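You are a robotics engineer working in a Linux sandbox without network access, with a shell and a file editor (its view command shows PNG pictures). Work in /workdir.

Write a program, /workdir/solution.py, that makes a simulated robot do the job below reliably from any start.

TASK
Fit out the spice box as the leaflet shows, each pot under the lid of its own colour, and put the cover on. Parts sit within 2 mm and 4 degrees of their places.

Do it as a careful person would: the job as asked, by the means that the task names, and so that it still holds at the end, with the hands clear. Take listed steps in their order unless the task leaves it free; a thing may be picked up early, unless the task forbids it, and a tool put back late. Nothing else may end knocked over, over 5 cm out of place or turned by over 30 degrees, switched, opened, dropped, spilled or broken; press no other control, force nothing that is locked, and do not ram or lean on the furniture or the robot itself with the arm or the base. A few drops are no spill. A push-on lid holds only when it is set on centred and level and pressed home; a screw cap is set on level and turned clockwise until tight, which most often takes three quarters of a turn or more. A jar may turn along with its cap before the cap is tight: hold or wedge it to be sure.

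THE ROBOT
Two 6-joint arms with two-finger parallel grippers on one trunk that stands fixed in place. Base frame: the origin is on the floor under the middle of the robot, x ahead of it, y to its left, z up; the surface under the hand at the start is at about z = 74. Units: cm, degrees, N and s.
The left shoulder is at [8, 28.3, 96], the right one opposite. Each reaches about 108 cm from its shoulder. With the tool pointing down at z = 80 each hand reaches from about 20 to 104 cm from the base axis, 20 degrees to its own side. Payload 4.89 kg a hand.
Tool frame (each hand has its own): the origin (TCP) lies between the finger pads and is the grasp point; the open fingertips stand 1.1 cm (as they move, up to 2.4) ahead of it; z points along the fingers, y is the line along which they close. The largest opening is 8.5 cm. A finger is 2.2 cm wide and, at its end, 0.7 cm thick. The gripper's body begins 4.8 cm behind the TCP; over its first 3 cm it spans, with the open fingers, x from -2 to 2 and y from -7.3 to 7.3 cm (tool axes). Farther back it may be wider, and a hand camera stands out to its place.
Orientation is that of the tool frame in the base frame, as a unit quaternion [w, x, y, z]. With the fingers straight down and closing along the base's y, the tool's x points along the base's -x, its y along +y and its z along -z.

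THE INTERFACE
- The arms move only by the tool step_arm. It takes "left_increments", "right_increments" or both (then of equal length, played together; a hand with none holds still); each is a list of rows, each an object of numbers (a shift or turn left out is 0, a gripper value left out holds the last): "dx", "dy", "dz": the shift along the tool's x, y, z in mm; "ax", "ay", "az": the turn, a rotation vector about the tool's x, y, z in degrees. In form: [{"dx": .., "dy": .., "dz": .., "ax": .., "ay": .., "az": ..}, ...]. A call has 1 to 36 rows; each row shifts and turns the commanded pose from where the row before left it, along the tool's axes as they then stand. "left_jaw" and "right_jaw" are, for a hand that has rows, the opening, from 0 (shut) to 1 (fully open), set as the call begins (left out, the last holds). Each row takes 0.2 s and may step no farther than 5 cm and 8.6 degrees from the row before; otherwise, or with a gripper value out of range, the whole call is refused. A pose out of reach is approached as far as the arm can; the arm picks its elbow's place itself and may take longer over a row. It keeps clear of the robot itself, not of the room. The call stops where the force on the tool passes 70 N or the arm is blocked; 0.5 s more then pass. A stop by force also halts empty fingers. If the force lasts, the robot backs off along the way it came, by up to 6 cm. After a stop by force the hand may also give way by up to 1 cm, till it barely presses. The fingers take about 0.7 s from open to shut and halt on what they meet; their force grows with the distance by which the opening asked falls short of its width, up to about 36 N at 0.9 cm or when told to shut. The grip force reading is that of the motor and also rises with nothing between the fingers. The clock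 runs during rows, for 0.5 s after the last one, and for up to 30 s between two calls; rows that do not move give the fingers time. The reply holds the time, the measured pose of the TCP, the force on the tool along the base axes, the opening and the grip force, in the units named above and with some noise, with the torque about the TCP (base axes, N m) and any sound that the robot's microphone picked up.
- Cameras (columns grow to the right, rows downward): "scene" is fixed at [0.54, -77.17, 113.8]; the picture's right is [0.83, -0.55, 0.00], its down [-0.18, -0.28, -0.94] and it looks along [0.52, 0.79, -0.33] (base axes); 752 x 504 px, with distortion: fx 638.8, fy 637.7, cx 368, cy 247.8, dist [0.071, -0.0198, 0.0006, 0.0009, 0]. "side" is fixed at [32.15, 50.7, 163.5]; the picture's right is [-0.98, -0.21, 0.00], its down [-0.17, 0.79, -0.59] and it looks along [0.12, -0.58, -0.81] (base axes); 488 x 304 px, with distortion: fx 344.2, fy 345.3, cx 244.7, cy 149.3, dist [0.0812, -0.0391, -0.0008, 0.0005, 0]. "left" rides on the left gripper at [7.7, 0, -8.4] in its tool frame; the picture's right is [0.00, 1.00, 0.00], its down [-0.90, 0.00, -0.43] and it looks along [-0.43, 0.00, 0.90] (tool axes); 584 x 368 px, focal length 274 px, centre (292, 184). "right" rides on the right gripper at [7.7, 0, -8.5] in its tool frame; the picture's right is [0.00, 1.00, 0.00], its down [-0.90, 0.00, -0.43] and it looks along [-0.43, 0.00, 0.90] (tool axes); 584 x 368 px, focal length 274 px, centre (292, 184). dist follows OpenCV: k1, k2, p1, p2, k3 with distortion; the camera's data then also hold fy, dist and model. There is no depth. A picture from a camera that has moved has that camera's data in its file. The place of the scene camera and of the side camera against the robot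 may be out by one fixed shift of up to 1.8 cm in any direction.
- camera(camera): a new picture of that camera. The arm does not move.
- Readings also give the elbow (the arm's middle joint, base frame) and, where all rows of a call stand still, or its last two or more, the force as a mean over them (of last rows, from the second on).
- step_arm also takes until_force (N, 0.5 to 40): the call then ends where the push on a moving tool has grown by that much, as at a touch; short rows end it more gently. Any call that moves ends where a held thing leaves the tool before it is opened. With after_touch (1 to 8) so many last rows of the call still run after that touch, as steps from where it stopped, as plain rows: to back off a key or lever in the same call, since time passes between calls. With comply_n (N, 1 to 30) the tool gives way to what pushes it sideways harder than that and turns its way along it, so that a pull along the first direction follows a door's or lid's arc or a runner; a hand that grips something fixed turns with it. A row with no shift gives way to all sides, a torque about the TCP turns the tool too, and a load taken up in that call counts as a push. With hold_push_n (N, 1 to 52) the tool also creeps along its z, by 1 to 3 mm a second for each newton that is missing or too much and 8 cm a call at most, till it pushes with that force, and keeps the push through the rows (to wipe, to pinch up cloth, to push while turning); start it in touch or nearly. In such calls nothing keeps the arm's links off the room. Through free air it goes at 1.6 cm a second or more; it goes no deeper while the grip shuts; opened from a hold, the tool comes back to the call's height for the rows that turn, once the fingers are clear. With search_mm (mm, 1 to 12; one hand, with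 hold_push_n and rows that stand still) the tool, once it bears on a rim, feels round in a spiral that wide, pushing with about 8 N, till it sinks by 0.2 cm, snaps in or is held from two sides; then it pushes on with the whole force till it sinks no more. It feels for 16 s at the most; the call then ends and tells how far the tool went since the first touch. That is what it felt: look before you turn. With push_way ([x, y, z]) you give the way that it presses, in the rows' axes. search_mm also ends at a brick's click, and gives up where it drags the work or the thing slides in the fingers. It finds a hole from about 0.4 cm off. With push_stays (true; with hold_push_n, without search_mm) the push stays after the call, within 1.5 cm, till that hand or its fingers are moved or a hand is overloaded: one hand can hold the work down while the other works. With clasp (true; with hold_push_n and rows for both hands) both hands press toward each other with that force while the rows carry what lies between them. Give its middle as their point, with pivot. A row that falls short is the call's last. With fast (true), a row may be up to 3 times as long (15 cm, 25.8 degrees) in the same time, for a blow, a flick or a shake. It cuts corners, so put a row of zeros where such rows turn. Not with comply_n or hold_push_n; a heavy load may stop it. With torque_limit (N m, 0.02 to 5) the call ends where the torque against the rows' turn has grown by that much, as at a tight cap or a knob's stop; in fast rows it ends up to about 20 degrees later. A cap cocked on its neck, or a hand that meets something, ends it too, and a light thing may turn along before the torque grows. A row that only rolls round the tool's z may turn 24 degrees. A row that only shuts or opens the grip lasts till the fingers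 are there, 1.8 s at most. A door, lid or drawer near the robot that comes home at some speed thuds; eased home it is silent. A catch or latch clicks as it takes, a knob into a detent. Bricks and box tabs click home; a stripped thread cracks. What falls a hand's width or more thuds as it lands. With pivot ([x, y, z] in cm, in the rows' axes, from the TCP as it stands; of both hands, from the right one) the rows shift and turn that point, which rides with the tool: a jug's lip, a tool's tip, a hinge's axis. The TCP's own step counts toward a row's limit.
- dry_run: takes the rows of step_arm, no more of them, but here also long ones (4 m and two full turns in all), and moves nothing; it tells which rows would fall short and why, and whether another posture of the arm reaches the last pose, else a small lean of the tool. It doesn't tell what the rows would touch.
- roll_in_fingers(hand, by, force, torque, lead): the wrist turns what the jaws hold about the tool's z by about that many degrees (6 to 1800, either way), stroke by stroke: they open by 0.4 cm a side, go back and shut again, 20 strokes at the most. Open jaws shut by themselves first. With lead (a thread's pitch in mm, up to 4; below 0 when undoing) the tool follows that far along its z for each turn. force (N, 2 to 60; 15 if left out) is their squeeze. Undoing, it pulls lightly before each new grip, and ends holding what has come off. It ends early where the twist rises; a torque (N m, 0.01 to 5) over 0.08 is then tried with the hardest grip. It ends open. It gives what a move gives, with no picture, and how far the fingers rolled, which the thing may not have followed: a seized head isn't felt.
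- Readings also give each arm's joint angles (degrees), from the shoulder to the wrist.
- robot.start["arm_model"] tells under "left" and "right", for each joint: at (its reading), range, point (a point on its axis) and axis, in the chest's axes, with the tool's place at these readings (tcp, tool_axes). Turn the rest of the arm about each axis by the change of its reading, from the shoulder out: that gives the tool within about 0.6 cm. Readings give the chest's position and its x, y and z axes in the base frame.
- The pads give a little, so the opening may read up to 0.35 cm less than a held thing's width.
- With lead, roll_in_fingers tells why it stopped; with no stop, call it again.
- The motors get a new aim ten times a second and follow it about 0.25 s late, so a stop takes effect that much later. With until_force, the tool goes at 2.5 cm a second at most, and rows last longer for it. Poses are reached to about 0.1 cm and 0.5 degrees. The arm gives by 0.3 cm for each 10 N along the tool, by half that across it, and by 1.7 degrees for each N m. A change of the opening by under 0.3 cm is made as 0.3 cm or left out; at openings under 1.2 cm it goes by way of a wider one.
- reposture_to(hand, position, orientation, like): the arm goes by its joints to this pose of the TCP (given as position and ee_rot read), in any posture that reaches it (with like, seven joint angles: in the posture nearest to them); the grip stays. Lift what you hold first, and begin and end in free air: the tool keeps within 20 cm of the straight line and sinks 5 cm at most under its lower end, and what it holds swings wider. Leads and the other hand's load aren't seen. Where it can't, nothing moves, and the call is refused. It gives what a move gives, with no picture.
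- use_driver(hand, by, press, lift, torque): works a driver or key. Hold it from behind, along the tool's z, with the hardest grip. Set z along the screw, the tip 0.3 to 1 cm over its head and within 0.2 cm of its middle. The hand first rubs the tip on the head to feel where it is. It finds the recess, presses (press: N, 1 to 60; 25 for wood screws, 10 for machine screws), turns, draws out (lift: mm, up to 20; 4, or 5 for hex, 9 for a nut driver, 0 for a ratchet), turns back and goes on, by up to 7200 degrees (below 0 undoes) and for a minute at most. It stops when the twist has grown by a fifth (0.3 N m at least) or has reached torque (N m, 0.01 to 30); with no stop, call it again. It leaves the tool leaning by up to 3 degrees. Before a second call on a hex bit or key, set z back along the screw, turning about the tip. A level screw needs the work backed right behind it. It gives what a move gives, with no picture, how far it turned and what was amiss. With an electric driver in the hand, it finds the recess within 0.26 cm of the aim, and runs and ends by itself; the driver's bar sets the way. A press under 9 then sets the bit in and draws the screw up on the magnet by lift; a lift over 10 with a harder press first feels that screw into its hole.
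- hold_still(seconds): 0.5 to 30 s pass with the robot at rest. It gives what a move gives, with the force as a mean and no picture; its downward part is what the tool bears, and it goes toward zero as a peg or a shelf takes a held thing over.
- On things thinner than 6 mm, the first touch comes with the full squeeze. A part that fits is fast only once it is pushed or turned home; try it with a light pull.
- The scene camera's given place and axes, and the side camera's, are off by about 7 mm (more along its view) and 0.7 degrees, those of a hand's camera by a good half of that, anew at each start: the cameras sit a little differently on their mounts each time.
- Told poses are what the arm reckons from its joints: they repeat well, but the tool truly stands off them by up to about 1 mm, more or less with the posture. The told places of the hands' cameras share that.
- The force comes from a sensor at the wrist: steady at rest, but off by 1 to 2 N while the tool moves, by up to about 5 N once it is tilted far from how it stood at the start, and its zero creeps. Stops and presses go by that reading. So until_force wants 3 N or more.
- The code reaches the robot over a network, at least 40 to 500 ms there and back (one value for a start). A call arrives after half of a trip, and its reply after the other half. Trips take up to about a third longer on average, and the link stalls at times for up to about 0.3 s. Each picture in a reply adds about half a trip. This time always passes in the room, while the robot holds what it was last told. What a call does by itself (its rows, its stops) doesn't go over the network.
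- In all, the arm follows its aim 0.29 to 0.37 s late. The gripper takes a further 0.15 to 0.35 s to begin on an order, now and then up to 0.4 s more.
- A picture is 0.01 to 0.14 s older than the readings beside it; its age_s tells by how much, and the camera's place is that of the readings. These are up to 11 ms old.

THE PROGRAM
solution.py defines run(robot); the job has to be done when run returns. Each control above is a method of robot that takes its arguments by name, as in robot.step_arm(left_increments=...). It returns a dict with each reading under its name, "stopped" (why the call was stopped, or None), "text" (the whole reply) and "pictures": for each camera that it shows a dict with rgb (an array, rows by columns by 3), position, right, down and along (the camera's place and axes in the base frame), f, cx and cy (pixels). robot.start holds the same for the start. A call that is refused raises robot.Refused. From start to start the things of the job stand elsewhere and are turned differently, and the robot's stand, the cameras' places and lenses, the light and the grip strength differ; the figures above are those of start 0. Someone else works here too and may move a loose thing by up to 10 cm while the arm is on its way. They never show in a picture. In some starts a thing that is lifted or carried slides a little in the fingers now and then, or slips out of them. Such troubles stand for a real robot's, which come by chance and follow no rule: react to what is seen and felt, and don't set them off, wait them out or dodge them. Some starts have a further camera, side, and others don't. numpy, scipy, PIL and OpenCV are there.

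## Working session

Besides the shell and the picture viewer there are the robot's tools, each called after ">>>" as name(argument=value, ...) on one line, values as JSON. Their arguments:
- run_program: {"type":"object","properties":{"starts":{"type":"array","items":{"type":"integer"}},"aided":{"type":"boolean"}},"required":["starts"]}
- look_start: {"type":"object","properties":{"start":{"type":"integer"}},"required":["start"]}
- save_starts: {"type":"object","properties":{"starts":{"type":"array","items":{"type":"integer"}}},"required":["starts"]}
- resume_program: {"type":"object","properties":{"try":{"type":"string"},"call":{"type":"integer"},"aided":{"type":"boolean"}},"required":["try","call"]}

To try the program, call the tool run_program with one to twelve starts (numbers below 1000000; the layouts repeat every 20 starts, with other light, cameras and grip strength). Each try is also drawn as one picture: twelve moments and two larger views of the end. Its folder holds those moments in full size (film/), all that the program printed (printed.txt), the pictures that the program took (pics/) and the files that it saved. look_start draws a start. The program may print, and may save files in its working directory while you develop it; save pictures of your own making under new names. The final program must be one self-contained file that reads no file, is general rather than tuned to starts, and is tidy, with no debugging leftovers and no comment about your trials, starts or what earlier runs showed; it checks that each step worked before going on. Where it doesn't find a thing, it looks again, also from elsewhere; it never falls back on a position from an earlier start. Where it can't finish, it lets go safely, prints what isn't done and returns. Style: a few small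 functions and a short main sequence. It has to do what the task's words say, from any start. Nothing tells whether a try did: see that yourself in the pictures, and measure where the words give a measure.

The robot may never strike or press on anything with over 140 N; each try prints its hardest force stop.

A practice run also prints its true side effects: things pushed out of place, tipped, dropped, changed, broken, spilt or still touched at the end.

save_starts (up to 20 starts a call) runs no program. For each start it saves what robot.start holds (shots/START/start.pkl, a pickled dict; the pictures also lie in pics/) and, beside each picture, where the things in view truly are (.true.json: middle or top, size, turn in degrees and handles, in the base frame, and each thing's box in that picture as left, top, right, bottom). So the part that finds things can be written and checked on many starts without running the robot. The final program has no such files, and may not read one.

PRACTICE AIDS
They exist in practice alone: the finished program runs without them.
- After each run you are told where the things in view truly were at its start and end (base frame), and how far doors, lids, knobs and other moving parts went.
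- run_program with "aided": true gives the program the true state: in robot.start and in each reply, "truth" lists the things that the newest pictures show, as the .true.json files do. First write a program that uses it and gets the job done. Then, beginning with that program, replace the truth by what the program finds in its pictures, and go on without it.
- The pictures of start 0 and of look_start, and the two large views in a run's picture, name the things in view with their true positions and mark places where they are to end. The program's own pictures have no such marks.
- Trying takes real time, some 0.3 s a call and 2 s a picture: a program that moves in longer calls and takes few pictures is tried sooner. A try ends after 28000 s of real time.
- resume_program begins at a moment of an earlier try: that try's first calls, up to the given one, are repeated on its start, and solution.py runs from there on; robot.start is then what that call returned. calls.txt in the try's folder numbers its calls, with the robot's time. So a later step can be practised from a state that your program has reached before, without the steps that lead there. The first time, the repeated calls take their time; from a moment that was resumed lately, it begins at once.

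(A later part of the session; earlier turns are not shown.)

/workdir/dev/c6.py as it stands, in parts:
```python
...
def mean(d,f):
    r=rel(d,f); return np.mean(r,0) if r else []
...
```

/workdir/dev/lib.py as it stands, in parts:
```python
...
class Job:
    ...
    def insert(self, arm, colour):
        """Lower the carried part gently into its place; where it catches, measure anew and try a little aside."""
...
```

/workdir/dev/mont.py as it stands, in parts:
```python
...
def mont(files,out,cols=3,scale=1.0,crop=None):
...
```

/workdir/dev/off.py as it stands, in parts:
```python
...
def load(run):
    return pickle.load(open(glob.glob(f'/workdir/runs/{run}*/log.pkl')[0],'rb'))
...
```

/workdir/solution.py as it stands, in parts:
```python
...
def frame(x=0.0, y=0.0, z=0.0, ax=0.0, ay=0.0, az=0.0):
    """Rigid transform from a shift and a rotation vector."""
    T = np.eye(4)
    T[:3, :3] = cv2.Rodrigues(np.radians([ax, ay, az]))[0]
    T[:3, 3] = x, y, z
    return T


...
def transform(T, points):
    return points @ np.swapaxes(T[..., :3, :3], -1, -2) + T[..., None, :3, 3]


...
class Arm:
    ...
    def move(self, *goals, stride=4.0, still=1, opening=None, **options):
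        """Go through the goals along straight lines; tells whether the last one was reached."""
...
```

```bash
cd /workdir; cat > dev/play.txt <<'E'


def run(robot):
    side = min(("left", "right"), key=lambda s: robot.start[f"{s}_width"])
    arm = Arm(robot, side)
    def row():
        t = {}
        r = robot.camera(camera="scene")
        tr = r["truth"]
        things = tr["things"] if isinstance(tr, dict) and "things" in tr else tr
        if isinstance(things, dict): things = [x for v in things.values() for x in (v["things"] if isinstance(v, dict) else v)]
        for x in things: t[x["name"]] = np.array(x["centre"][:2] + [x["tilt"], x["yaw"]])
        return np.array([t.get(n, np.full(4, np.nan)) for n in ("spice box base", "well plate", "white spice pot", "white pot lid")])
    home, first = arm.aim, row()
    for d in ((0, 1), (0, -1), (0.7, 0.7), (-0.7, -0.7)):
        rows = []
        for i in range(8):
            arm.move(frame(*np.multiply(d, 0.22 + 0.02 * i)) @ arm.aim, stride=0.05)
            arm.move(opening=2.6, still=6)
            a = row(); rows.append(a)
            arm.move(frame(*(a[3] - first[3])[:2]) @ home)
            arm.move(opening=0.9, still=6)
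        a = np.array(rows)
        print(d, "base went", (a[-1, 0] - a[0, 0]).round(2), "tilts", a[:, :, 2].max(0))
        for k, o in ((1, (0, 0)), (2, (-3.1, 3.1)), (3, (-3.1, 3.1))):
            e = a[:, k, :2] - a[:, 0, :2] - transform(np.array([frame(az=y + 90) for y in a[:, 0, 3]]), np.array([[*o, 0.0]]))[:, 0, :2]
            print("   ", k, (e @ d).round(2), (e @ d).mean().round(3))
E
cat dev/final_v9.py dev/play.txt > solution.py
```

```text
(no output)
```

>>> resume_program(try="030_start92", call=281, aided=true)

```text
start 92: the program ran to its end; ended at 836 s after 161 calls; force stops 0; side effects: spice lid white is still touched; picture: runs/032_start92/film.png
truly, at the start (base frame, cm): well plate middle [71.5, 40.1, 76.5], turned -102.0 degrees; red spice pot middle [48.4, -15.3, 77.0], turned -180.0 degrees; red pot lid middle [57.4, 39.5, 76.0], turned -48.0 degrees; green spice pot middle [43.5, 37.3, 77.0], turned -173.0 degrees; green pot lid middle [55.5, -16.5, 76.0], turned -14.0 degrees; blue spice pot middle [41.4, 6.5, 77.0], turned 1.0 degrees; blue pot lid middle [69.8, -0.6, 76.0], turned -38.0 degrees; white spice pot middle [42.6, 14.4, 77.0], turned 58.0 degrees; white pot lid middle [41.4, 22.4, 76.0], turned -75.0 degrees; spice box cover middle [69.2, -23.2, 78.2], turned 14.0 degrees; spice box base middle [58.5, 10.0, 76.4], turned -90.0 degrees; blue felt board middle [56.5, 10.0, 74.4], turned -90.0 degrees; spice box leaflet middle [90.4, 9.4, 87.3], turned -97.0 degrees; brass paperweight middle [57.0, 72.5, 74.8], turned 100.0 degrees; red pill case middle [48.0, 72.5, 74.9], turned 90.0 degrees
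truly, at the end (base frame, cm): well plate middle [58.4, 9.9, 78.2], turned -89.0 degrees; red spice pot middle [61.6, 13.0, 77.4], turned -134.0 degrees; red pot lid middle [61.6, 13.0, 80.0], turned -49.0 degrees; green spice pot middle [61.6, 6.8, 77.4], turned 143.0 degrees; green pot lid middle [61.5, 6.8, 80.0], turned -14.0 degrees; blue spice pot middle [55.4, 6.8, 77.4], turned 47.0 degrees; blue pot lid middle [55.4, 6.8, 80.0], turned -37.0 degrees; white spice pot middle [55.3, 12.8, 77.4], turned 11.0 degrees; white pot lid middle [55.2, 12.8, 80.0], turned -76.0 degrees; spice box cover middle [69.2, -23.2, 78.2], turned 14.0 degrees; spice box base middle [58.5, 9.9, 76.4], turned -90.0 degrees; blue felt board middle [56.5, 10.0, 74.4], turned -90.0 degrees; spice box leaflet middle [90.4, 9.4, 87.3], turned -97.0 degrees
(0, 1) base went [0.  0.1 0.  0. ] tilts [0. 0. 0. 0.]
    1 [0.  0.  0.  0.1 0.1 0.  0.  0. ] 0.025
    2 [0.2 0.2 0.2 0.2 0.2 0.1 0.2 0.2] 0.188
    3 [0.2 0.2 0.2 0.2 0.2 0.2 0.2 0.2] 0.2
(0, -1) base went [ 0.  -0.1  0.   0. ] tilts [0. 0. 0. 0.]
    1 [0.  0.1 0.1 0.1 0.1 0.1 0.  0.1] 0.075
    2 [0.  0.1 0.2 0.2 0.2 0.2 0.1 0.2] 0.15
    3 [0.  0.2 0.2 0.2 0.2 0.2 0.2 0.2] 0.175
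(0.7, 0.7) base went [0.1 0.  0.  0. ] tilts [0. 0. 0. 0.]
    1 [0.   0.   0.07 0.07 0.07 0.   0.   0.  ] 0.026
    2 [-0.    0.14  0.14  0.14  0.14  0.14  0.14  0.14] 0.122
    3 [0.14 0.21 0.21 0.28 0.21 0.14 0.21 0.21] 0.201
(-0.7, -0.7) base went [-0.1 -0.1  0.   0. ] tilts [0. 0. 0. 0.]
    1 [0.   0.14 0.07 0.07 0.07 0.   0.07 0.07] 0.061
    2 [0.   0.21 0.21 0.14 0.21 0.14 0.21 0.21] 0.166
    3 [0.07 0.21 0.21 0.14 0.28 0.21 0.21 0.28] 0.201
```

```bash
cd /workdir; cp dev/final_v9.py solution.py; md5sum solution.py
```

```text
933a9981fe47e0e25b1eab5c1d31b1b5  solution.py
```

>>> run_program(starts=[102,103,104,105,106,107,108,109,110,111])

```text
start 102: the program ran to its end; ended at 644 s after 293 calls; force stops 0; side effects: none; picture: runs/033_start102/film.png
truly, at the start (base frame, cm): well plate middle [63.4, 35.7, 76.5], turned -40.0 degrees; red spice pot middle [38.6, -4.4, 77.0], turned -109.0 degrees; red pot lid middle [58.9, 22.2, 76.0], turned 148.0 degrees; green spice pot middle [68.4, 1.6, 76.8], turned 2.0 degrees; green pot lid middle [50.8, -21.2, 76.0], turned -57.0 degrees; blue spice pot middle [42.3, 14.7, 77.0], turned 46.0 degrees; blue pot lid middle [43.1, -33.1, 75.7], turned 2.0 degrees; white spice pot middle [59.6, -11.3, 77.0], turned -86.0 degrees; white pot lid middle [50.2, 34.5, 76.0], turned 70.0 degrees; spice box cover middle [65.3, -28.5, 78.2], turned -90.0 degrees; spice box base middle [53.5, 5.0, 76.4], turned -90.0 degrees; brass paperweight middle [52.0, 67.5, 74.8], turned 100.0 degrees; blue felt board middle [51.5, 5.0, 74.4], turned -90.0 degrees; green trinket case middle [62.0, 71.0, 74.8], turned -96.0 degrees; red pill case middle [43.0, 67.5, 74.9], turned 90.0 degrees
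truly, at the end (base frame, cm): well plate middle [53.5, 5.0, 78.2], turned 0.0 degrees; red spice pot middle [56.6, 8.1, 77.4], turned -65.0 degrees; red pot lid middle [56.6, 8.1, 80.0], turned 148.0 degrees; green spice pot middle [56.6, 1.9, 77.4], turned -44.0 degrees; green pot lid middle [56.5, 1.9, 80.0], turned -57.0 degrees; blue spice pot middle [50.4, 1.9, 77.4], turned 90.0 degrees; blue pot lid middle [50.4, 2.0, 80.0], turned 7.0 degrees; white spice pot middle [50.4, 8.1, 77.4], turned -131.0 degrees; white pot lid middle [50.4, 8.1, 80.0], turned 71.0 degrees; spice box cover middle [53.5, 5.0, 80.7], turned -90.0 degrees; red pill case middle [43.0, 67.5, 74.9], turned 90.0 degrees; brass paperweight middle [52.0, 67.5, 74.8], turned 100.0 degrees; brown mailer right inner wall middle [48.0, 75.3, 74.1], turned to 0.0 degrees (shut 90.0, open 0.0); green trinket case middle [62.0, 71.0, 74.8], turned -96.0 degrees; brown mailer right wall top middle [48.0, 78.5, 74.1], turned to 0.0 degrees (shut 90.0, open 0.0); brown mailer right outer wall middle [48.0, 81.7, 74.1], turned to -0.0 degrees (shut 90.0, open 0.0)
truly, parts that move: brown mailer right inner wall turns from 90 (shut) to 0 (open) degrees: 0 at the start, 0 to 0 on the way, 0 at the end; brown mailer right wall top turns from 90 (shut) to 0 (open) degrees: 0 at the start, 0 to 0 on the way, 0 at the end; brown mailer right outer wall turns from 90 (shut) to 0 (open) degrees: -0 at the start, -0 to -0 on the way, -0 at the end
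The spice box is fitted out and covered.

start 103: the program ran to its end; ended at 931 s after 461 calls; force stops 0; side effects: none; picture: runs/033_start103/film.png
truly, at the start (base frame, cm): well plate middle [55.1, 32.5, 76.5], turned -138.0 degrees; red spice pot middle [62.3, -1.9, 77.0], turned -163.0 degrees; red pot lid middle [55.2, 16.5, 76.0], turned -160.0 degrees; green spice pot middle [32.2, -4.1, 77.0], turned 5.0 degrees; green pot lid middle [39.1, -38.8, 76.0], turned -2.0 degrees; blue spice pot middle [33.7, 32.9, 76.8], turned 162.0 degrees; blue pot lid middle [33.8, -27.8, 76.0], turned 137.0 degrees; white spice pot middle [32.5, -11.5, 77.0], turned 107.0 degrees; white pot lid middle [40.8, 24.2, 76.0], turned 175.0 degrees; spice box cover middle [55.5, -27.0, 78.4], turned 36.0 degrees; spice box leaflet middle [79.7, -5.5, 87.3], turned -81.0 degrees; spice box base middle [48.5, -5.0, 76.4], turned -90.0 degrees; blue felt board middle [46.5, -5.0, 74.4], turned -90.0 degrees
truly, at the end (base frame, cm): well plate middle [48.5, -5.1, 78.2], turned -180.0 degrees; red spice pot middle [51.6, -2.0, 77.4], turned -118.0 degrees; red pot lid middle [51.6, -2.0, 80.0], turned -161.0 degrees; green spice pot middle [51.6, -8.2, 77.4], turned -40.0 degrees; green pot lid middle [51.6, -8.2, 80.0], turned -2.0 degrees; blue spice pot middle [45.3, -8.2, 77.4], turned -153.0 degrees; blue pot lid middle [45.3, -8.2, 80.0], turned 138.0 degrees; white spice pot middle [45.3, -2.0, 77.4], turned 63.0 degrees; white pot lid middle [45.3, -2.0, 80.0], turned 172.0 degrees; spice box cover middle [48.5, -5.0, 80.7], turned 0.0 degrees; brass paperweight middle [47.0, 57.5, 74.8], turned 100.0 degrees; green trinket case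 middle [57.0, 61.0, 74.8], turned -96.0 degrees; brown mailer right outer wall middle [43.0, 71.7, 74.1], turned to -0.0 degrees (shut 90.0, open 0.0); brown mailer right back ear middle [51.4, 72.5, 74.1], turned to 0.0 degrees (shut 90.0, open 0.0); brown mailer right front ear middle [34.6, 72.5, 74.1], turned to -0.0 degrees (shut 90.0, open 0.0); brown mailer right lid wing middle [60.0, 73.7, 74.1], turned to 0.0 degrees (shut 90.0, open 0.0)
truly, parts that move: brown mailer right inner wall turns from 90 (shut) to 0 (open) degrees: 0 at the start, 0 to 0 on the way, 0 at the end; brown mailer right wall top turns from 90 (shut) to 0 (open) degrees: 0 at the start, 0 to 0 on the way, 0 at the end; brown mailer right outer wall turns from 90 (shut) to 0 (open) degrees: -0 at the start, -0 to -0 on the way, -0 at the end; brown mailer right front ear turns from 90 (shut) to 0 (open) degrees: -0 at the start, -0 to -0 on the way, -0 at the end; brown mailer right back ear turns from 90 (shut) to 0 (open) degrees: 0 at the start, 0 to 0 on the way, 0 at the end; brown mailer right lid wing turns from 90 (shut) to 0 (open) degrees: 0 at the start, 0 to 0 on the way, 0 at the end
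the lid does not go in; looking again
the lid has been moved; looking again
The spice box is fitted out and covered.

start 104: the program ran to its end; ended at 3759 s after 1670 calls; force stops 0; side effects: none; picture: runs/033_start104/film.png
truly, at the start (base frame, cm): well plate middle [53.8, 36.4, 76.5], turned 88.0 degrees; red spice pot middle [61.4, -7.2, 77.0], turned 113.0 degrees; red pot lid middle [40.5, 7.7, 76.0], turned -135.0 degrees; green spice pot middle [61.6, 16.6, 77.0], turned -45.0 degrees; green pot lid middle [36.0, -25.7, 76.0], turned -164.0 degrees; blue spice pot middle [48.2, 17.4, 77.0], turned 68.0 degrees; blue pot lid middle [42.0, -1.1, 76.0], turned -93.0 degrees; white spice pot middle [54.0, -8.7, 77.0], turned -163.0 degrees; white pot lid middle [53.3, 24.9, 76.0], turned -58.0 degrees; spice box cover middle [66.2, -26.2, 78.3], turned -20.0 degrees; spice box base middle [53.5, 5.0, 76.4], turned -90.0 degrees; blue felt board middle [51.5, 5.0, 74.4], turned -90.0 degrees; spice box leaflet middle [82.0, 16.9, 87.3], turned -81.0 degrees
truly, at the end (base frame, cm): well plate middle [53.5, 5.0, 78.2], turned 90.0 degrees; red spice pot middle [56.7, 8.1, 77.4], turned 161.0 degrees; red pot lid middle [56.7, 8.1, 80.0], turned -132.0 degrees; green spice pot middle [56.5, 1.9, 77.4], turned -39.0 degrees; green pot lid middle [14.0, 11.0, 5.9], turned 95.0 degrees; blue spice pot middle [50.4, 1.9, 77.4], turned 112.0 degrees; blue pot lid middle [50.4, 1.9, 80.0], turned -93.0 degrees; white spice pot middle [50.4, 8.1, 77.4], turned 160.0 degrees; white pot lid middle [50.5, 8.2, 80.0], turned -128.0 degrees; spice box cover middle [66.3, -26.3, 78.3], turned -19.0 degrees; red pill case middle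 [43.0, 67.5, 74.9], turned 90.0 degrees; brass paperweight middle [52.0, 67.5, 74.8], turned 100.0 degrees; brown mailer right inner wall middle [48.0, 75.3, 74.1], turned to 0.0 degrees (shut 90.0, open 0.0); green trinket case middle [62.0, 71.0, 74.8], turned -96.0 degrees; brown mailer right wall top middle [48.0, 78.5, 74.1], turned to 0.0 degrees (shut 90.0, open 0.0); brown mailer right outer wall middle [48.0, 81.7, 74.1], turned to -0.0 degrees (shut 90.0, open 0.0)
truly, parts that move: brown mailer right inner wall turns from 90 (shut) to 0 (open) degrees: 0 at the start, 0 to 0 on the way, 0 at the end; brown mailer right wall top turns from 90 (shut) to 0 (open) degrees: 0 at the start, 0 to 0 on the way, 0 at the end; brown mailer right outer wall turns from 90 (shut) to 0 (open) degrees: -0 at the start, -0 to -0 on the way, -0 at the end
the left hand was held up: stopped in row 5 (left hand): the held thing left the tool; the commanded pose is now the measured one; looking again
the pot has been moved; looking again
the left hand was held up: stopped in row 8 (left hand): the held thing left the tool; the commanded pose is now the measured one; looking again
a lid is not to be seen; looking again
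a lid is not to be seen; looking again
the left hand was held up: stopped in row 10 (left hand): the force on the tool changed by as much as was asked; the commanded pose now lies on the row's line, as far along as the tool got; looking again
the left hand was held up: stopped in row 11 (left hand): the force on the tool changed by as much as was asked; the commanded pose now lies on the row's line, as far along as the tool got; looking again
a lid has left its place; looking again
the lid is not where it was; looking again
the lid is not where it was; looking again
the lid is not where it was; looking again
a lid is not to be seen; looking again
a lid is not to be seen; looking again
a lid is not to be seen; looking again
the left hand was held up: stopped in row 9 (left hand): the force on the tool changed by as much as was asked; the commanded pose now lies on the row's line, as far along as the tool got; looking again
a lid is not to be seen; looking again
the left hand was held up: stopped in row 8 (left hand): the force on the tool changed by as much as was asked; the commanded pose now lies on the row's line, as far along as the tool got; looking again
the left hand was held up: stopped in row 8 (left hand): the force on the tool changed by as much as was asked; the commanded pose now lies on the row's line, as far along as the tool got; looking again
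a lid is not to be seen; looking again
a lid is not to be seen; looking again
Stopped: the lid could not be fitted. Not done: green lid, cover.

start 105: the program ran to its end; ended at 816 s after 411 calls; force stops 0; side effects: none; picture: runs/033_start105/film.png
truly, at the start (base frame, cm): well plate middle [55.9, 17.0, 76.5], turned -105.0 degrees; red spice pot middle [42.4, 10.3, 77.0], turned -34.0 degrees; red pot lid middle [31.5, -3.6, 76.0], turned -30.0 degrees; green spice pot middle [43.8, 28.8, 76.6], turned -3.0 degrees; green pot lid middle [36.7, -20.3, 76.0], turned -62.0 degrees; blue spice pot middle [59.8, -2.5, 77.0], turned 27.0 degrees; blue pot lid middle [43.8, -34.7, 76.0], turned -119.0 degrees; white spice pot middle [50.7, 5.1, 77.0], turned -116.0 degrees; white pot lid middle [35.1, 25.1, 76.0], turned -142.0 degrees; spice box cover middle [58.8, -30.5, 78.4], turned -112.0 degrees; spice box leaflet middle [81.9, -7.1, 87.3], turned -86.0 degrees; spice box base middle [48.5, -10.0, 76.4], turned -90.0 degrees; blue felt board middle [46.5, -10.0, 74.4], turned -90.0 degrees
truly, at the end (base frame, cm): well plate middle [48.5, -10.0, 78.2], turned -90.0 degrees; red spice pot middle [51.6, -6.9, 77.4], turned 10.0 degrees; red pot lid middle [51.5, -6.9, 80.0], turned -31.0 degrees; green spice pot middle [51.6, -13.1, 77.4], turned 148.0 degrees; green pot lid middle [51.6, -13.2, 80.0], turned -62.0 degrees; blue spice pot middle [45.4, -13.1, 77.4], turned 72.0 degrees; blue pot lid middle [45.4, -13.0, 80.0], turned -119.0 degrees; white spice pot middle [45.5, -7.0, 77.4], turned -161.0 degrees; white pot lid middle [45.4, -7.0, 80.0], turned -142.0 degrees; spice box cover middle [48.5, -10.0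, 80.7], turned -90.0 degrees; brass paperweight middle [47.0, 52.5, 74.8], turned 100.0 degrees; brown mailer right inner wall middle [43.0, 60.4, 74.1], turned to 0.0 degrees (shut 90.0, open 0.0); green trinket case middle [57.0, 56.0, 74.8], turned -96.0 degrees; brown mailer right outer wall middle [43.0, 66.8, 74.1], turned to -0.0 degrees (shut 90.0, open 0.0); brown mailer right back ear middle [51.4, 67.5, 74.1], turned to 0.0 degrees (shut 90.0, open 0.0); brown mailer right lid wing middle [60.0, 68.7, 74.1], turned to 0.0 degrees (shut 90.0, open 0.0)
truly, parts that move: brown mailer right inner wall turns from 90 (shut) to 0 (open) degrees: 0 at the start, 0 to 0 on the way, 0 at the end; brown mailer right outer wall turns from 90 (shut) to 0 (open) degrees: -0 at the start, -0 to -0 on the way, -0 at the end; brown mailer right back ear turns from 90 (shut) to 0 (open) degrees: 0 at the start, 0 to 0 on the way, 0 at the end; brown mailer right lid wing turns from 90 (shut) to 0 (open) degrees: 0 at the start, 0 to 0 on the way, 0 at the end; brown mailer right wall top turns from 90 (shut) to 0 (open) degrees: 0 at the start, 0 to 0 on the way, 0 at the end
the left hand was held up: stopped in row 8 (left hand): the held thing left the tool; the commanded pose is now the measured one; looking again
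the pot is not where it was; looking again
the pot has to be set down first; looking again
The spice box is fitted out and covered.

start 106: the program ran to its end; ended at 795 s after 412 calls; force stops 0; side effects: none; picture: runs/033_start106/film.png
truly, at the start (base frame, cm): well plate middle [77.1, 24.9, 76.5], turned -170.0 degrees; red spice pot middle [64.7, -36.6, 77.0], turned 37.0 degrees; red pot lid middle [57.5, 0.7, 76.0], turned -124.0 degrees; green spice pot middle [65.2, 23.4, 77.0], turned -92.0 degrees; green pot lid middle [79.8, -16.1, 76.0], turned -111.0 degrees; blue spice pot middle [56.6, -10.1, 77.0], turned -156.0 degrees; blue pot lid middle [57.5, -33.7, 76.0], turned 163.0 degrees; white spice pot middle [81.9, 9.0, 77.0], turned -148.0 degrees; white pot lid middle [59.9, 34.3, 75.1], turned 150.0 degrees; spice box cover middle [83.4, -36.2, 78.4], turned 86.0 degrees; red pill case middle [63.0, 57.5, 74.9], turned 90.0 degrees; brass paperweight middle [72.0, 57.5, 74.8], turned 100.0 degrees
truly, at the end (base frame, cm): well plate middle [73.5, -5.0, 78.2], turned 180.0 degrees; red spice pot middle [76.6, -2.0, 77.4], turned 83.0 degrees; red pot lid middle [76.6, -1.9, 80.0], turned -125.0 degrees; green spice pot middle [76.6, -8.1, 77.4], turned -134.0 degrees; green pot lid middle [76.7, -8.2, 80.0], turned -105.0 degrees; blue spice pot middle [70.3, -8.2, 77.4], turned -111.0 degrees; blue pot lid middle [70.3, -8.2, 80.0], turned -151.0 degrees; white spice pot middle [70.4, -1.9, 77.4], turned 168.0 degrees; white pot lid middle [70.4, -1.9, 80.0], turned 149.0 degrees; spice box cover middle [73.5, -5.0, 80.7], turned 90.0 degrees; red pill case middle [63.0, 57.5, 74.9], turned 90.0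 degrees; brown mailer right front ear middle [59.6, 72.5, 74.1], turned to -0.0 degrees (shut 90.0, open 0.0); brown mailer right inner wall middle [68.0, 65.3, 74.1], turned to 0.0 degrees (shut 90.0, open 0.0); brass paperweight middle [72.0, 57.5, 74.8], turned 100.0 degrees; brown mailer right outer wall middle [68.0, 71.7, 74.1], turned to -0.0 degrees (shut 90.0, open 0.0)
truly, parts that move: brown mailer right front ear turns from 90 (shut) to 0 (open) degrees: -0 at the start, -0 to -0 on the way, -0 at the end; brown mailer right inner wall turns from 90 (shut) to 0 (open) degrees: 0 at the start, 0 to 0 on the way, 0 at the end; brown mailer right wall top turns from 90 (shut) to 0 (open) degrees: 0 at the start, 0 to 0 on the way, 0 at the end; brown mailer right outer wall turns from 90 (shut) to 0 (open) degrees: -0 at the start, -0 to -0 on the way, -0 at the end
the left hand was held up: stopped in row 11 (left hand): the force on the tool changed by as much as was asked; the commanded pose now lies on the row's line, as far along as the tool got; looking again
the right hand was held up: stopped in row 7 (right hand): the held thing left the tool; the commanded pose is now the measured one; looking again
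The spice box is fitted out and covered.

start 107: the program ran to its end; ended at 601 s after 312 calls; force stops 0; side effects: none; picture: runs/033_start107/film.png
truly, at the start (base frame, cm): well plate middle [76.8, 34.9, 76.5], turned -9.0 degrees; red spice pot middle [61.3, -27.9, 77.0], turned -51.0 degrees; red pot lid middle [92.0, 16.9, 76.0], turned -24.0 degrees; green spice pot middle [92.0, 26.8, 77.0], turned 120.0 degrees; green pot lid middle [62.8, -35.2, 76.0], turned -74.0 degrees; blue spice pot middle [61.1, -5.0, 77.0], turned 56.0 degrees; blue pot lid middle [59.9, -19.9, 75.8], turned 62.0 degrees; white spice pot middle [79.9, -15.0, 77.0], turned 164.0 degrees; white pot lid middle [83.0, 11.7, 76.0], turned -9.0 degrees; spice box cover middle [83.0, -32.8, 78.4], turned 30.0 degrees; spice box base middle [78.5, 0.0, 76.4], turned -90.0 degrees; blue felt board middle [76.5, 0.0, 74.4], turned -90.0 degrees
truly, at the end (base frame, cm): well plate middle [78.5, 0.0, 78.2], turned 0.0 degrees; red spice pot middle [81.6, 3.1, 77.4], turned -6.0 degrees; red pot lid middle [81.6, 3.2, 80.0], turned -24.0 degrees; green spice pot middle [81.6, -3.1, 77.4], turned 75.0 degrees; green pot lid middle [81.6, -3.1, 80.0], turned -74.0 degrees; blue spice pot middle [75.3, -3.0, 77.4], turned 101.0 degrees; blue pot lid middle [75.3, -3.0, 80.0], turned 59.0 degrees; white spice pot middle [75.4, 3.1, 77.4], turned 120.0 degrees; white pot lid middle [75.4, 3.1, 80.0], turned -9.0 degrees; spice box cover middle [78.5, 0.1, 80.7], turned 0.0 degrees; red pill case middle [68.0, 62.5, 74.9], turned 90.0 degrees; brown mailer right front ear middle [64.6, 77.5, 74.1], turned to -0.0 degrees (shut 90.0, open 0.0)
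truly, parts that move: brown mailer right front ear turns from 90 (shut) to 0 (open) degrees: -0 at the start, -0 to -0 on the way, -0 at the end; brown mailer right inner wall turns from 90 (shut) to 0 (open) degrees: 0 at the start, 0 to 0 on the way, 0 at the end
The spice box is fitted out and covered.

start 108: the program ran to its end; ended at 712 s after 368 calls; force stops 0; side effects: none; picture: runs/033_start108/film.png
truly, at the start (base frame, cm): well plate middle [49.3, 36.5, 76.5], turned -17.0 degrees; red spice pot middle [29.6, -18.8, 76.8], turned 66.0 degrees; red pot lid middle [31.5, 27.5, 76.0], turned 156.0 degrees; green spice pot middle [44.9, -18.3, 77.0], turned 86.0 degrees; green pot lid middle [31.5, -33.2, 76.0], turned 0.0 degrees; blue spice pot middle [31.1, 16.0, 77.0], turned -77.0 degrees; blue pot lid middle [43.4, -36.6, 76.0], turned 77.0 degrees; white spice pot middle [61.7, 4.7, 77.0], turned -165.0 degrees; white pot lid middle [35.1, 3.4, 76.0], turned -151.0 degrees; spice box cover middle [58.9, -21.3, 78.4], turned 73.0 degrees; spice box base middle [48.5, 0.0, 76.4], turned -90.0 degrees; blue felt board middle [46.5, 0.0, 74.4], turned -90.0 degrees; spice box leaflet middle [83.6, -1.2, 87.3], turned -91.0 degrees
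truly, at the end (base frame, cm): well plate middle [48.5, 0.0, 78.2], turned 0.0 degrees; red spice pot middle [51.6, 3.1, 77.4], turned 108.0 degrees; red pot lid middle [51.6, 3.1, 80.0], turned 156.0 degrees; green spice pot middle [51.6, -3.1, 77.4], turned 42.0 degrees; green pot lid middle [51.6, -3.1, 80.0], turned 0.0 degrees; blue spice pot middle [45.4, -3.1, 77.4], turned -32.0 degrees; blue pot lid middle [45.4, -3.1, 80.0], turned 77.0 degrees; white spice pot middle [45.4, 3.2, 77.4], turned 149.0 degrees; white pot lid middle [45.4, 3.2, 80.0], turned -150.0 degrees; spice box cover middle [48.5, 0.0, 80.7], turned 90.0 degrees
the left hand was held up: stopped in row 5 (left hand): the held thing left the tool; the commanded pose is now the measured one; looking again
The spice box is fitted out and covered.

start 109: the program ran to its end; ended at 686 s after 352 calls; force stops 0; side effects: none; picture: runs/033_start109/film.png
truly, at the start (base frame, cm): well plate middle [65.2, 28.5, 76.5], turned -167.0 degrees; red spice pot middle [65.6, -18.4, 77.0], turned 81.0 degrees; red pot lid middle [54.1, 26.6, 76.0], turned 107.0 degrees; green spice pot middle [53.7, 6.5, 77.0], turned 110.0 degrees; green pot lid middle [36.7, -41.2, 76.0], turned 134.0 degrees; blue spice pot middle [39.6, -13.4, 77.0], turned -102.0 degrees; blue pot lid middle [42.1, -0.8, 76.0], turned -39.0 degrees; white spice pot middle [63.4, 6.4, 77.0], turned 25.0 degrees; white pot lid middle [37.1, 9.0, 76.0], turned -163.0 degrees; spice box cover middle [55.0, -36.9, 78.4], turned 19.0 degrees; spice box base middle [53.5, -5.0, 76.4], turned -90.0 degrees; blue felt board middle [51.5, -5.0, 74.4], turned -90.0 degrees; spice box leaflet middle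 [84.6, -16.0, 87.3], turned -105.0 degrees
truly, at the end (base frame, cm): well plate middle [53.5, -5.1, 78.2], turned 180.0 degrees; red spice pot middle [56.6, -2.0, 77.4], turned 126.0 degrees; red pot lid middle [56.6, -2.0, 80.0], turned 106.0 degrees; green spice pot middle [56.6, -8.2, 77.4], turned 124.0 degrees; green pot lid middle [56.6, -8.2, 80.0], turned 133.0 degrees; blue spice pot middle [50.4, -8.1, 77.4], turned -57.0 degrees; blue pot lid middle [50.4, -8.1, 80.0], turned -39.0 degrees; white spice pot middle [50.4, -1.9, 77.4], turned -18.0 degrees; white pot lid middle [50.4, -1.9, 80.0], turned -164.0 degrees; spice box cover middle [53.5, -5.0, 80.7], turned 0.0 degrees; red pill case middle [43.0, 57.5, 74.9], turned 90.0 degrees; brass paperweight middle [52.0, 57.5, 74.8], turned 100.0 degrees; brown mailer right inner wall middle [48.0, 65.3, 74.1], turned to 0.0 degrees (shut 90.0, open 0.0); green trinket case middle [62.0, 61.0, 74.8], turned -96.0 degrees
truly, parts that move: brown mailer right inner wall turns from 90 (shut) to 0 (open) degrees: 0 at the start, 0 to 0 on the way, 0 at the end
the fingers missed the pot; looking again
The spice box is fitted out and covered.

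start 110: the program ran to its end; ended at 730 s after 347 calls; force stops 0; side effects: none; picture: runs/033_start110/film.png
truly, at the start (base frame, cm): well plate middle [53.8, 31.3, 76.5], turned -14.0 degrees; red spice pot middle [39.7, 20.6, 77.0], turned 152.0 degrees; red pot lid middle [60.9, 7.9, 76.0], turned 91.0 degrees; green spice pot middle [32.5, 4.8, 77.0], turned 139.0 degrees; green pot lid middle [59.9, -8.7, 76.0], turned 141.0 degrees; blue spice pot middle [51.2, 19.8, 77.0], turned 176.0 degrees; blue pot lid middle [31.1, -2.4, 76.0], turned 156.0 degrees; white spice pot middle [39.0, -29.3, 77.0], turned 56.0 degrees; white pot lid middle [37.4, 33.6, 76.0], turned 96.0 degrees; spice box cover middle [54.9, -30.9, 78.4], turned -55.0 degrees; spice box base middle [48.5, 0.0, 76.4], turned -90.0 degrees; blue felt board middle [46.5, 0.0, 74.4], turned -90.0 degrees; spice box leaflet middle [81.2, 12.5, 87.3], turned -75.0 degrees; green trinket case middle [57.0, 66.0, 74.8], turned -96.0 degrees; brass paperweight middle [47.0, 62.5, 74.8], turned 100.0 degrees
truly, at the end (base frame, cm): well plate middle [48.5, 0.0, 78.2], turned 0.0 degrees; red spice pot middle [51.6, 3.1, 77.4], turned -166.0 degrees; red pot lid middle [51.6, 3.1, 80.0], turned 91.0 degrees; green spice pot middle [51.6, -3.0, 77.4], turned 94.0 degrees; green pot lid middle [51.5, -3.0, 80.0], turned 142.0 degrees; blue spice pot middle [45.4, -3.1, 77.4], turned -140.0 degrees; blue pot lid middle [45.3, -3.0, 80.0], turned 156.0 degrees; white spice pot middle [45.4, 3.1, 77.4], turned 12.0 degrees; white pot lid middle [45.5, 3.1, 80.0], turned 96.0 degrees; spice box cover middle [48.5, 0.0, 80.7], turned -90.0 degrees; brass paperweight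 middle [47.0, 62.5, 74.8], turned 100.0 degrees; red pill case middle [38.0, 62.5, 74.9], turned 90.0 degrees; green trinket case middle [57.0, 66.0, 74.8], turned -96.0 degrees; brown mailer right inner wall middle [43.0, 70.3, 74.1], turned to 0.0 degrees (shut 90.0, open 0.0); brown mailer right wall top middle [43.0, 73.5, 74.1], turned to 0.0 degrees (shut 90.0, open 0.0); brown mailer right outer wall middle [43.0, 76.7, 74.1], turned to -0.0 degrees (shut 90.0, open 0.0)
truly, parts that move: brown mailer right inner wall turns from 90 (shut) to 0 (open) degrees: 0 at the start, 0 to 0 on the way, 0 at the end; brown mailer right wall top turns from 90 (shut) to 0 (open) degrees: 0 at the start, 0 to 0 on the way, 0 at the end; brown mailer right outer wall turns from 90 (shut) to 0 (open) degrees: -0 at the start, -0 to -0 on the way, -0 at the end
the pot is not where it was; looking again
The spice box is fitted out and covered.

start 111: the program ran to its end; ended at 632 s after 366 calls; force stops 0; side effects: none; picture: runs/033_start111/film.png
truly, at the start (base frame, cm): well plate middle [59.8, 37.4, 76.5], turned 116.0 degrees; red spice pot middle [61.7, 13.7, 77.0], turned -94.0 degrees; red pot lid middle [31.6, 20.6, 76.0], turned -77.0 degrees; green spice pot middle [58.6, 21.5, 77.0], turned 59.0 degrees; green pot lid middle [43.1, -0.7, 76.0], turned 97.0 degrees; blue spice pot middle [44.1, 26.8, 77.0], turned -38.0 degrees; blue pot lid middle [29.9, -26.0, 75.8], turned -135.0 degrees; white spice pot middle [36.1, 0.1, 77.0], turned -22.0 degrees; white pot lid middle [36.6, 46.5, 76.0], turned -67.0 degrees; spice box cover middle [49.2, -15.5, 78.4], turned 16.0 degrees; spice box base middle [48.5, 10.0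, 76.4], turned -90.0 degrees; brass paperweight middle [47.0, 72.5, 74.8], turned 100.0 degrees; blue felt board middle [46.5, 10.0, 74.4], turned -90.0 degrees; spice box leaflet middle [79.4, 11.7, 87.3], turned -90.0 degrees; red pill case middle [38.0, 72.5, 74.9], turned 90.0 degrees; green trinket case middle [57.0, 76.0, 74.8], turned -96.0 degrees
truly, at the end (base frame, cm): well plate middle [48.5, 10.0, 78.2], turned 90.0 degrees; red spice pot middle [51.7, 13.1, 77.4], turned -47.0 degrees; red pot lid middle [51.7, 13.1, 80.0], turned -78.0 degrees; green spice pot middle [51.6, 6.9, 77.4], turned 15.0 degrees; green pot lid middle [51.6, 6.9, 80.0], turned 98.0 degrees; blue spice pot middle [45.4, 6.9, 77.4], turned 7.0 degrees; blue pot lid middle [45.4, 7.0, 80.0], turned -151.0 degrees; white spice pot middle [45.3, 13.0, 77.4], turned -67.0 degrees; white pot lid middle [45.3, 13.0, 80.0], turned -67.0 degrees; spice box cover middle [48.5, 9.9, 80.7], turned 0.0 degrees; brass paperweight middle [47.0, 72.5, 74.8], turned 100.0 degrees; red pill case middle [38.0, 72.5, 74.9], turned 90.0 degrees; green trinket case middle [57.0, 76.0, 74.8], turned -96.0 degrees; brown mailer right inner wall middle [43.0, 80.3, 74.1], turned to 0.0 degrees (shut 90.0, open 0.0); brown mailer right wall top middle [43.0, 83.5, 74.1], turned to 0.0 degrees (shut 90.0, open 0.0)
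truly, parts that move: brown mailer right inner wall turns from 90 (shut) to 0 (open) degrees: 0 at the start, 0 to 0 on the way, 0 at the end; brown mailer right wall top turns from 90 (shut) to 0 (open) degrees: 0 at the start, 0 to 0 on the way, 0 at the end
The spice box is fitted out and covered.
```

View /workdir/runs/033_start104/film.png

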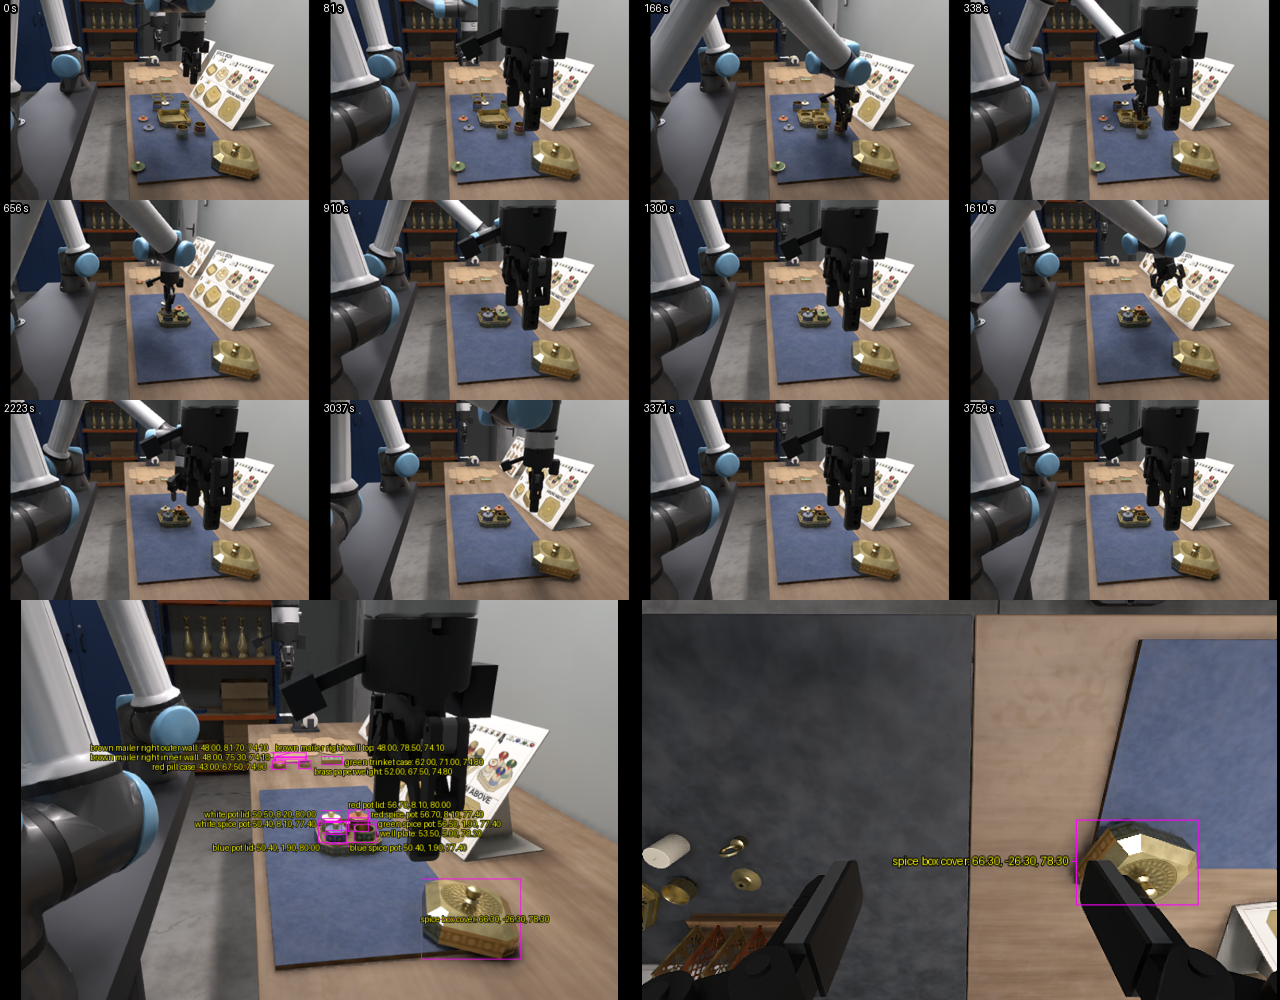

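```bash
cd /workdir; ls runs/033_start104 runs/033_start104/film; ls runs/033_start104/pics | wc -l; ls runs/033_start104/pics | head -12; cat dev/show.sh; cat dev/mont.py; cat runs/033_start104/pics/$(ls runs/033_start104/pics | grep json | sed -n 40p)
```

```text
runs/033_start104:
calls.txt
film
film.png
pics
printed.txt
solution.py

runs/033_start104/film:
00_0s.png
01_81s.png
02_166s.png
03_338s.png
04_656s.png
05_910s.png
06_1300s.png
07_1610s.png
08_2223s.png
09_3037s.png
10_3371s.png
11_3759s.png
1404
000_left.json
000_left.png
000_right.json
000_right.png
000_scene.json
000_scene.png
000_side.json
000_side.png
003_right.json
003_right.png
006_right.json
006_right.png
#!/bin/bash
# show.sh run from to width
grep -v "unreachable\|centred\| base \|SHORT\|LAG" /workdir/runs/$1/notes.txt | awk -v a=${2:-0} -v b=${3:-99999} '$1>=a && $1<=b' | sed -e "s/, 'known'.*//" -e 's/moved \[[^]]*\]//' -e 's/stopped in row/row/' -e 's/hand): the force.*//' -e "s/'//g" -e 's/\(\.[0-9]\)[0-9] \(-\?[0-9]*\.[0-9]\)[0-9] \(-\?[0-9]*\.[0-9]\)[0-9] \(-\?[0-9]*\)\.[0-9]* \(-\?[0-9]*\)\.[0-9]* \(-\?[0-9]*\)\.[0-9]*\]/\1 \2 \3 \4 \5 \6]/' | cut -c1-${4:-150}
import cv2,numpy as np,sys
def mont(files,out,cols=3,scale=1.0,crop=None):
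    ims=[cv2.imread(f) if isinstance(f,str) else f for f in files]
    if crop: ims=[i[crop[1]:crop[3],crop[0]:crop[2]] for i in ims]
    ims=[cv2.resize(i,None,fx=scale,fy=scale,interpolation=cv2.INTER_CUBIC) for i in ims]
    h=max(i.shape[0] for i in ims); w=max(i.shape[1] for i in ims)
    ims=[cv2.copyMakeBorder(i,0,h-i.shape[0],0,w-i.shape[1],cv2.BORDER_CONSTANT) for i in ims]
    while len(ims)%cols: ims.append(np.zeros_like(ims[0]))
    cv2.imwrite(out,np.vstack([np.hstack(ims[i:i+cols]) for i in range(0,len(ims),cols)]))
{"position": [40.25, -22.35, 105.04], "right": [-0.7019, 0.7123, -0.0002], "down": [0.6449, 0.6356, 0.4244], "along": [0.3023, 0.2977, -0.9055], "f": 274.4, "cx": 292.0, "cy": 184.0, "age_s": 0.05}
```

```bash
cd /workdir; awk '$4=="camera"{printf "%s(%d) ", $1, $2}' runs/033_start104/calls.txt | fold -w 220 | head -14; echo; awk '$4=="dry_run"{printf "%s(%d) ", $1, $2}' runs/033_start104/calls.txt | fold -w 220
```

```text
3(3) 5(6) 7(8) 9(10) 11(12) 13(14) 15(19) 18(27) 20(29) 22(31) 24(33) 26(36) 28(38) 30(43) 33(50) 35(51) 37(54) 39(55) 41(58) 43(63) 46(68) 48(70) 50(72) 52(74) 54(77) 56(81) 58(107) 60(112) 63(115) 68(125) 78(142) 80(14
6) 84(155) 86(160) 89(163) 94(172) 104(185) 109(194) 116(210) 118(214) 121(222) 123(226) 126(230) 134(246) 136(248) 138(250) 140(252) 142(255) 144(259) 147(265) 149(267) 151(269) 153(271) 155(274) 157(278) 159(302) 161(3
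06) 164(311) 169(321) 174(328) 182(343) 184(347) 186(352) 188(356) 191(360) 196(369) 206(388) 208(392) 213(403) 215(407) 218(411) 224(422) 226(424) 228(426) 230(428) 232(431) 234(435) 237(441) 239(443) 241(445) 243(447) 
245(450) 247(454) 250(481) 252(485) 255(488) 260(497) 265(506) 273(522) 275(526) 278(535) 280(539) 283(542) 288(551) 295(561) 300(569) 308(583) 310(587) 313(594) 315(598) 318(601) 323(612) 333(627) 335(631) 337(635) 339(
639) 342(642) 347(652) 356(667) 358(671) 361(678) 363(682) 366(685) 375(705) 377(707) 379(709) 381(711) 383(714) 385(718) 388(724) 390(726) 392(728) 394(730) 396(733) 398(737) 400(758) 402(762) 404(767) 406(771) 408(776)
 410(779) 412(784) 414(788) 416(793) 418(797) 420(817) 422(822) 424(826) 426(830) 429(837) 431(839) 433(841) 435(843) 437(846) 439(850) 442(856) 444(858) 446(860) 448(862) 450(864) 452(869) 454(889) 456(893) 458(897) 460
(901) 462(906) 464(910) 467(918) 469(923) 471(928) 473(932) 476(940) 478(944) 480(969) 482(973) 484(978) 486(982) 488(986) 490(991) 493(998) 495(1000) 497(1002) 499(1004) 501(1007) 503(1011) 507(1019) 510(1021) 512(1024)
 514(1026) 516(1028) 518(1033) 521(1059) 523(1063) 526(1071) 528(1075) 530(1080) 532(1084) 534(1088) 536(1092) 538(1097) 540(1101) 542(1106) 544(1109) 546(1114) 548(1118) 550(1123) 552(1126) 554(1131) 556(1135) 558(1151)
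 560(1155) 562(1159) 564(1163) 567(1165) 573(1178) 575(1180) 577(1182) 579(1184) 581(1187) 583(1191) 586(1197) 588(1199) 590(1201) 592(1203) 594(1206) 596(1210) 598(1233) 600(1237) 602(1241) 604(1245) 606(1250) 608(1254)
 610(1275) 612(1279) 614(1283) 616(1287) 619(1290) 625(1303) 627(1305) 629(1307) 631(1309) 633(1312) 635(1316) 638(1322) 640(1324) 642(1326) 644(1328) 646(1330) 648(1335) 652(1361) 654(1365) 657(1373) 659(1377) 661(1381)
 663(1385) 665(1390) 667(1394) 669(1398) 671(1402) 673(1407) 675(1411) 678(1419) 680(1423) 682(1428) 684(1432) 686(1437) 688(1441) 691(1449) 693(1453) 695(1475) 697(1479) 699(1483) 701(1487) 704(1490) 711(1503) 720(1517)
 722(1521) 724(1525) 726(1529) 729(1537) 731(1539) 733(1541) 735(1543) 737(1545) 739(1550) 742(1556) 744(1557) 746(1560) 748(1562) 750(1564) 752(1569) 754(1589) 756(1593) 758(1597) 760(1601) 763(1609) 765(1613) 768(1622)
 770(1626) 772(1630) 774(1634) 776(1639) 778(1643) 780(1647) 782(1651) 784(1656) 786(1660) 788(1664) 790(1668) 792(1686) 794(1690) 796(1694) 798(1698) 800(1703) 802(1706) 804(1710) 806(1714) 808(1718) 810(1722) 812(1727)
 814(1731) 816(1735) 818(1740) 820(1744) 822(1748) 826(1758) 828(1760) 830(1762) 832(1764) 834(1766) 836(1771) 840(1778) 843(1781) 845(1783) 847(1785) 849(1787) 851(1792) 853(1815) 855(1819) 857(1824) 859(1828) 861(1851)

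61(112) 87(160) 124(227) 162(307) 189(356) 216(408) 253(485) 281(539) 316(599) 340(640) 364(683) 565(1163) 617(1287) 702(1487) 1217(2705) 1349(3016) 1448(3236) 
```

```bash
cd /workdir; sed -n 362,377p runs/033_start104/calls.txt; ls runs/033_start104/pics | grep png | awk -F_ '$1>=360 && $1<=430' | tr '\n' ' '; python3 - <<'E'
import sys,glob,cv2; sys.path.insert(0,'dev')
from mont import mont
fs=[glob.glob(f'runs/033_start104/pics/{n:03d}_*.png')[0] for n in (366,375,388,390,400,402,404,406,408)]
mont(fs,'pics/m104.png',3,0.9)
E
```

```text
362 682.7 s step_arm
363 682.8 s camera
364 683.0 s dry_run
365 685.5 s step_arm
366 685.5 s camera
367 688.4 s step_arm
368 691.2 s step_arm
369 693.2 s step_arm
370 695.5 s step_arm
371 697.5 s step_arm
372 698.8 s step_arm
373 702.6 s step_arm
374 705.8 s step_arm
375 705.9 s camera
376 707.7 s step_arm
377 707.8 s camera
360_right.png 365_right.png 376_right.png 378_right.png 380_right.png 382_right.png 385_right.png 390_right.png 400_right.png 402_right.png 405_left.png 407_left.png 410_left.png 420_right.png 422_right.png 424_right.png 426_right.png 428_right.png 430_right.png Traceback (most recent call last):
  File "<stdin>", line 3, in <module>
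IndexError: list index out of range
```

View /workdir/pics/m104.png

```text
The path /workdir/pics/m104.png does not exist. Please provide a valid path.
```

```bash
cd /workdir; ls runs/033_start104/pics | grep png | wc -l; grep -c camera runs/033_start104/calls.txt; python3 - <<'E'
import sys,glob,cv2,json; sys.path.insert(0,'dev')
from mont import mont
calls=[l.split() for l in open('runs/033_start104/calls.txt') if 'camera' in l]
fs=sorted((f for f in glob.glob('runs/033_start104/pics/*.png') if '/000_' not in f),key=lambda f:int(f.split('/')[-1].split('_')[0]))
for c,f in zip(calls,fs):
    if 670<float(c[1])<830: print(c[:2],f.split('/')[-1],json.load(open(f[:-3]+'json'))['position'])
E
```

```text
702
698
['358', '671.2'] 402_right.png [44.36, -3.48, 98.32]
['361', '678.5'] 405_left.png [52.23, 32.82, 93.95]
['363', '682.8'] 407_left.png [47.45, 19.62, 93.95]
['366', '685.5'] 410_left.png [46.9, 24.33, 92.25]
['375', '705.9'] 420_right.png [32.87, -5.07, 105.01]
['377', '707.8'] 422_right.png [49.91, -5.06, 104.99]
['379', '709.9'] 424_right.png [49.89, -27.11, 105.09]
['381', '711.8'] 426_right.png [32.86, -27.07, 105.03]
['383', '714.5'] 428_right.png [42.33, -24.02, 105.08]
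['385', '718.9'] 430_right.png [42.34, -10.13, 105.06]
['388', '724.4'] 433_left.png [32.96, 14.83, 104.96]
['390', '726.3'] 435_left.png [50.06, 14.88, 104.91]
['392', '728.5'] 438_left.png [50.01, 36.9, 104.91]
['394', '730.4'] 440_left.png [33.01, 36.88, 104.87]
['396', '733.1'] 442_left.png [42.46, 19.94, 104.94]
['398', '737.4'] 444_left.png [42.47, 33.88, 104.97]
['400', '758.9'] 446_left.png [63.58, 31.71, 96.34]
['402', '762.9'] 448_left.png [63.55, 17.31, 96.39]
['404', '767.5'] 451_left.png [62.22, 39.05, 95.42]
['406', '771.4'] 453_left.png [62.11, 22.0, 95.34]
['408', '776.0'] 455_left.png [61.51, 41.85, 95.07]
['410', '779.9'] 457_left.png [61.52, 23.98, 95.21]
['412', '784.5'] 459_left.png [60.52, 25.98, 95.32]
['414', '788.4'] 461_left.png [60.48, 6.87, 95.37]
['416', '793.2'] 463_left.png [63.01, 41.07, 94.18]
['418', '797.5'] 465_left.png [62.98, 27.0, 94.23]
['420', '817.8'] 468_left.png [50.15, 5.61, 94.0]
['422', '822.1'] 470_left.png [50.07, -8.53, 93.94]
['424', '826.4'] 472_left.png [53.53, 9.8, 95.86]
```

```bash
cd /workdir; python3 - <<'E'
import sys,glob,cv2; sys.path.insert(0,'dev')
from mont import mont
fs=[glob.glob(f'runs/033_start104/pics/{n:03d}_*.png')[0] for n in (420,422,433,435,442,470)]
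mont(fs,'pics/m104.png',2,1.2)
E
```

```text
(no output)
```

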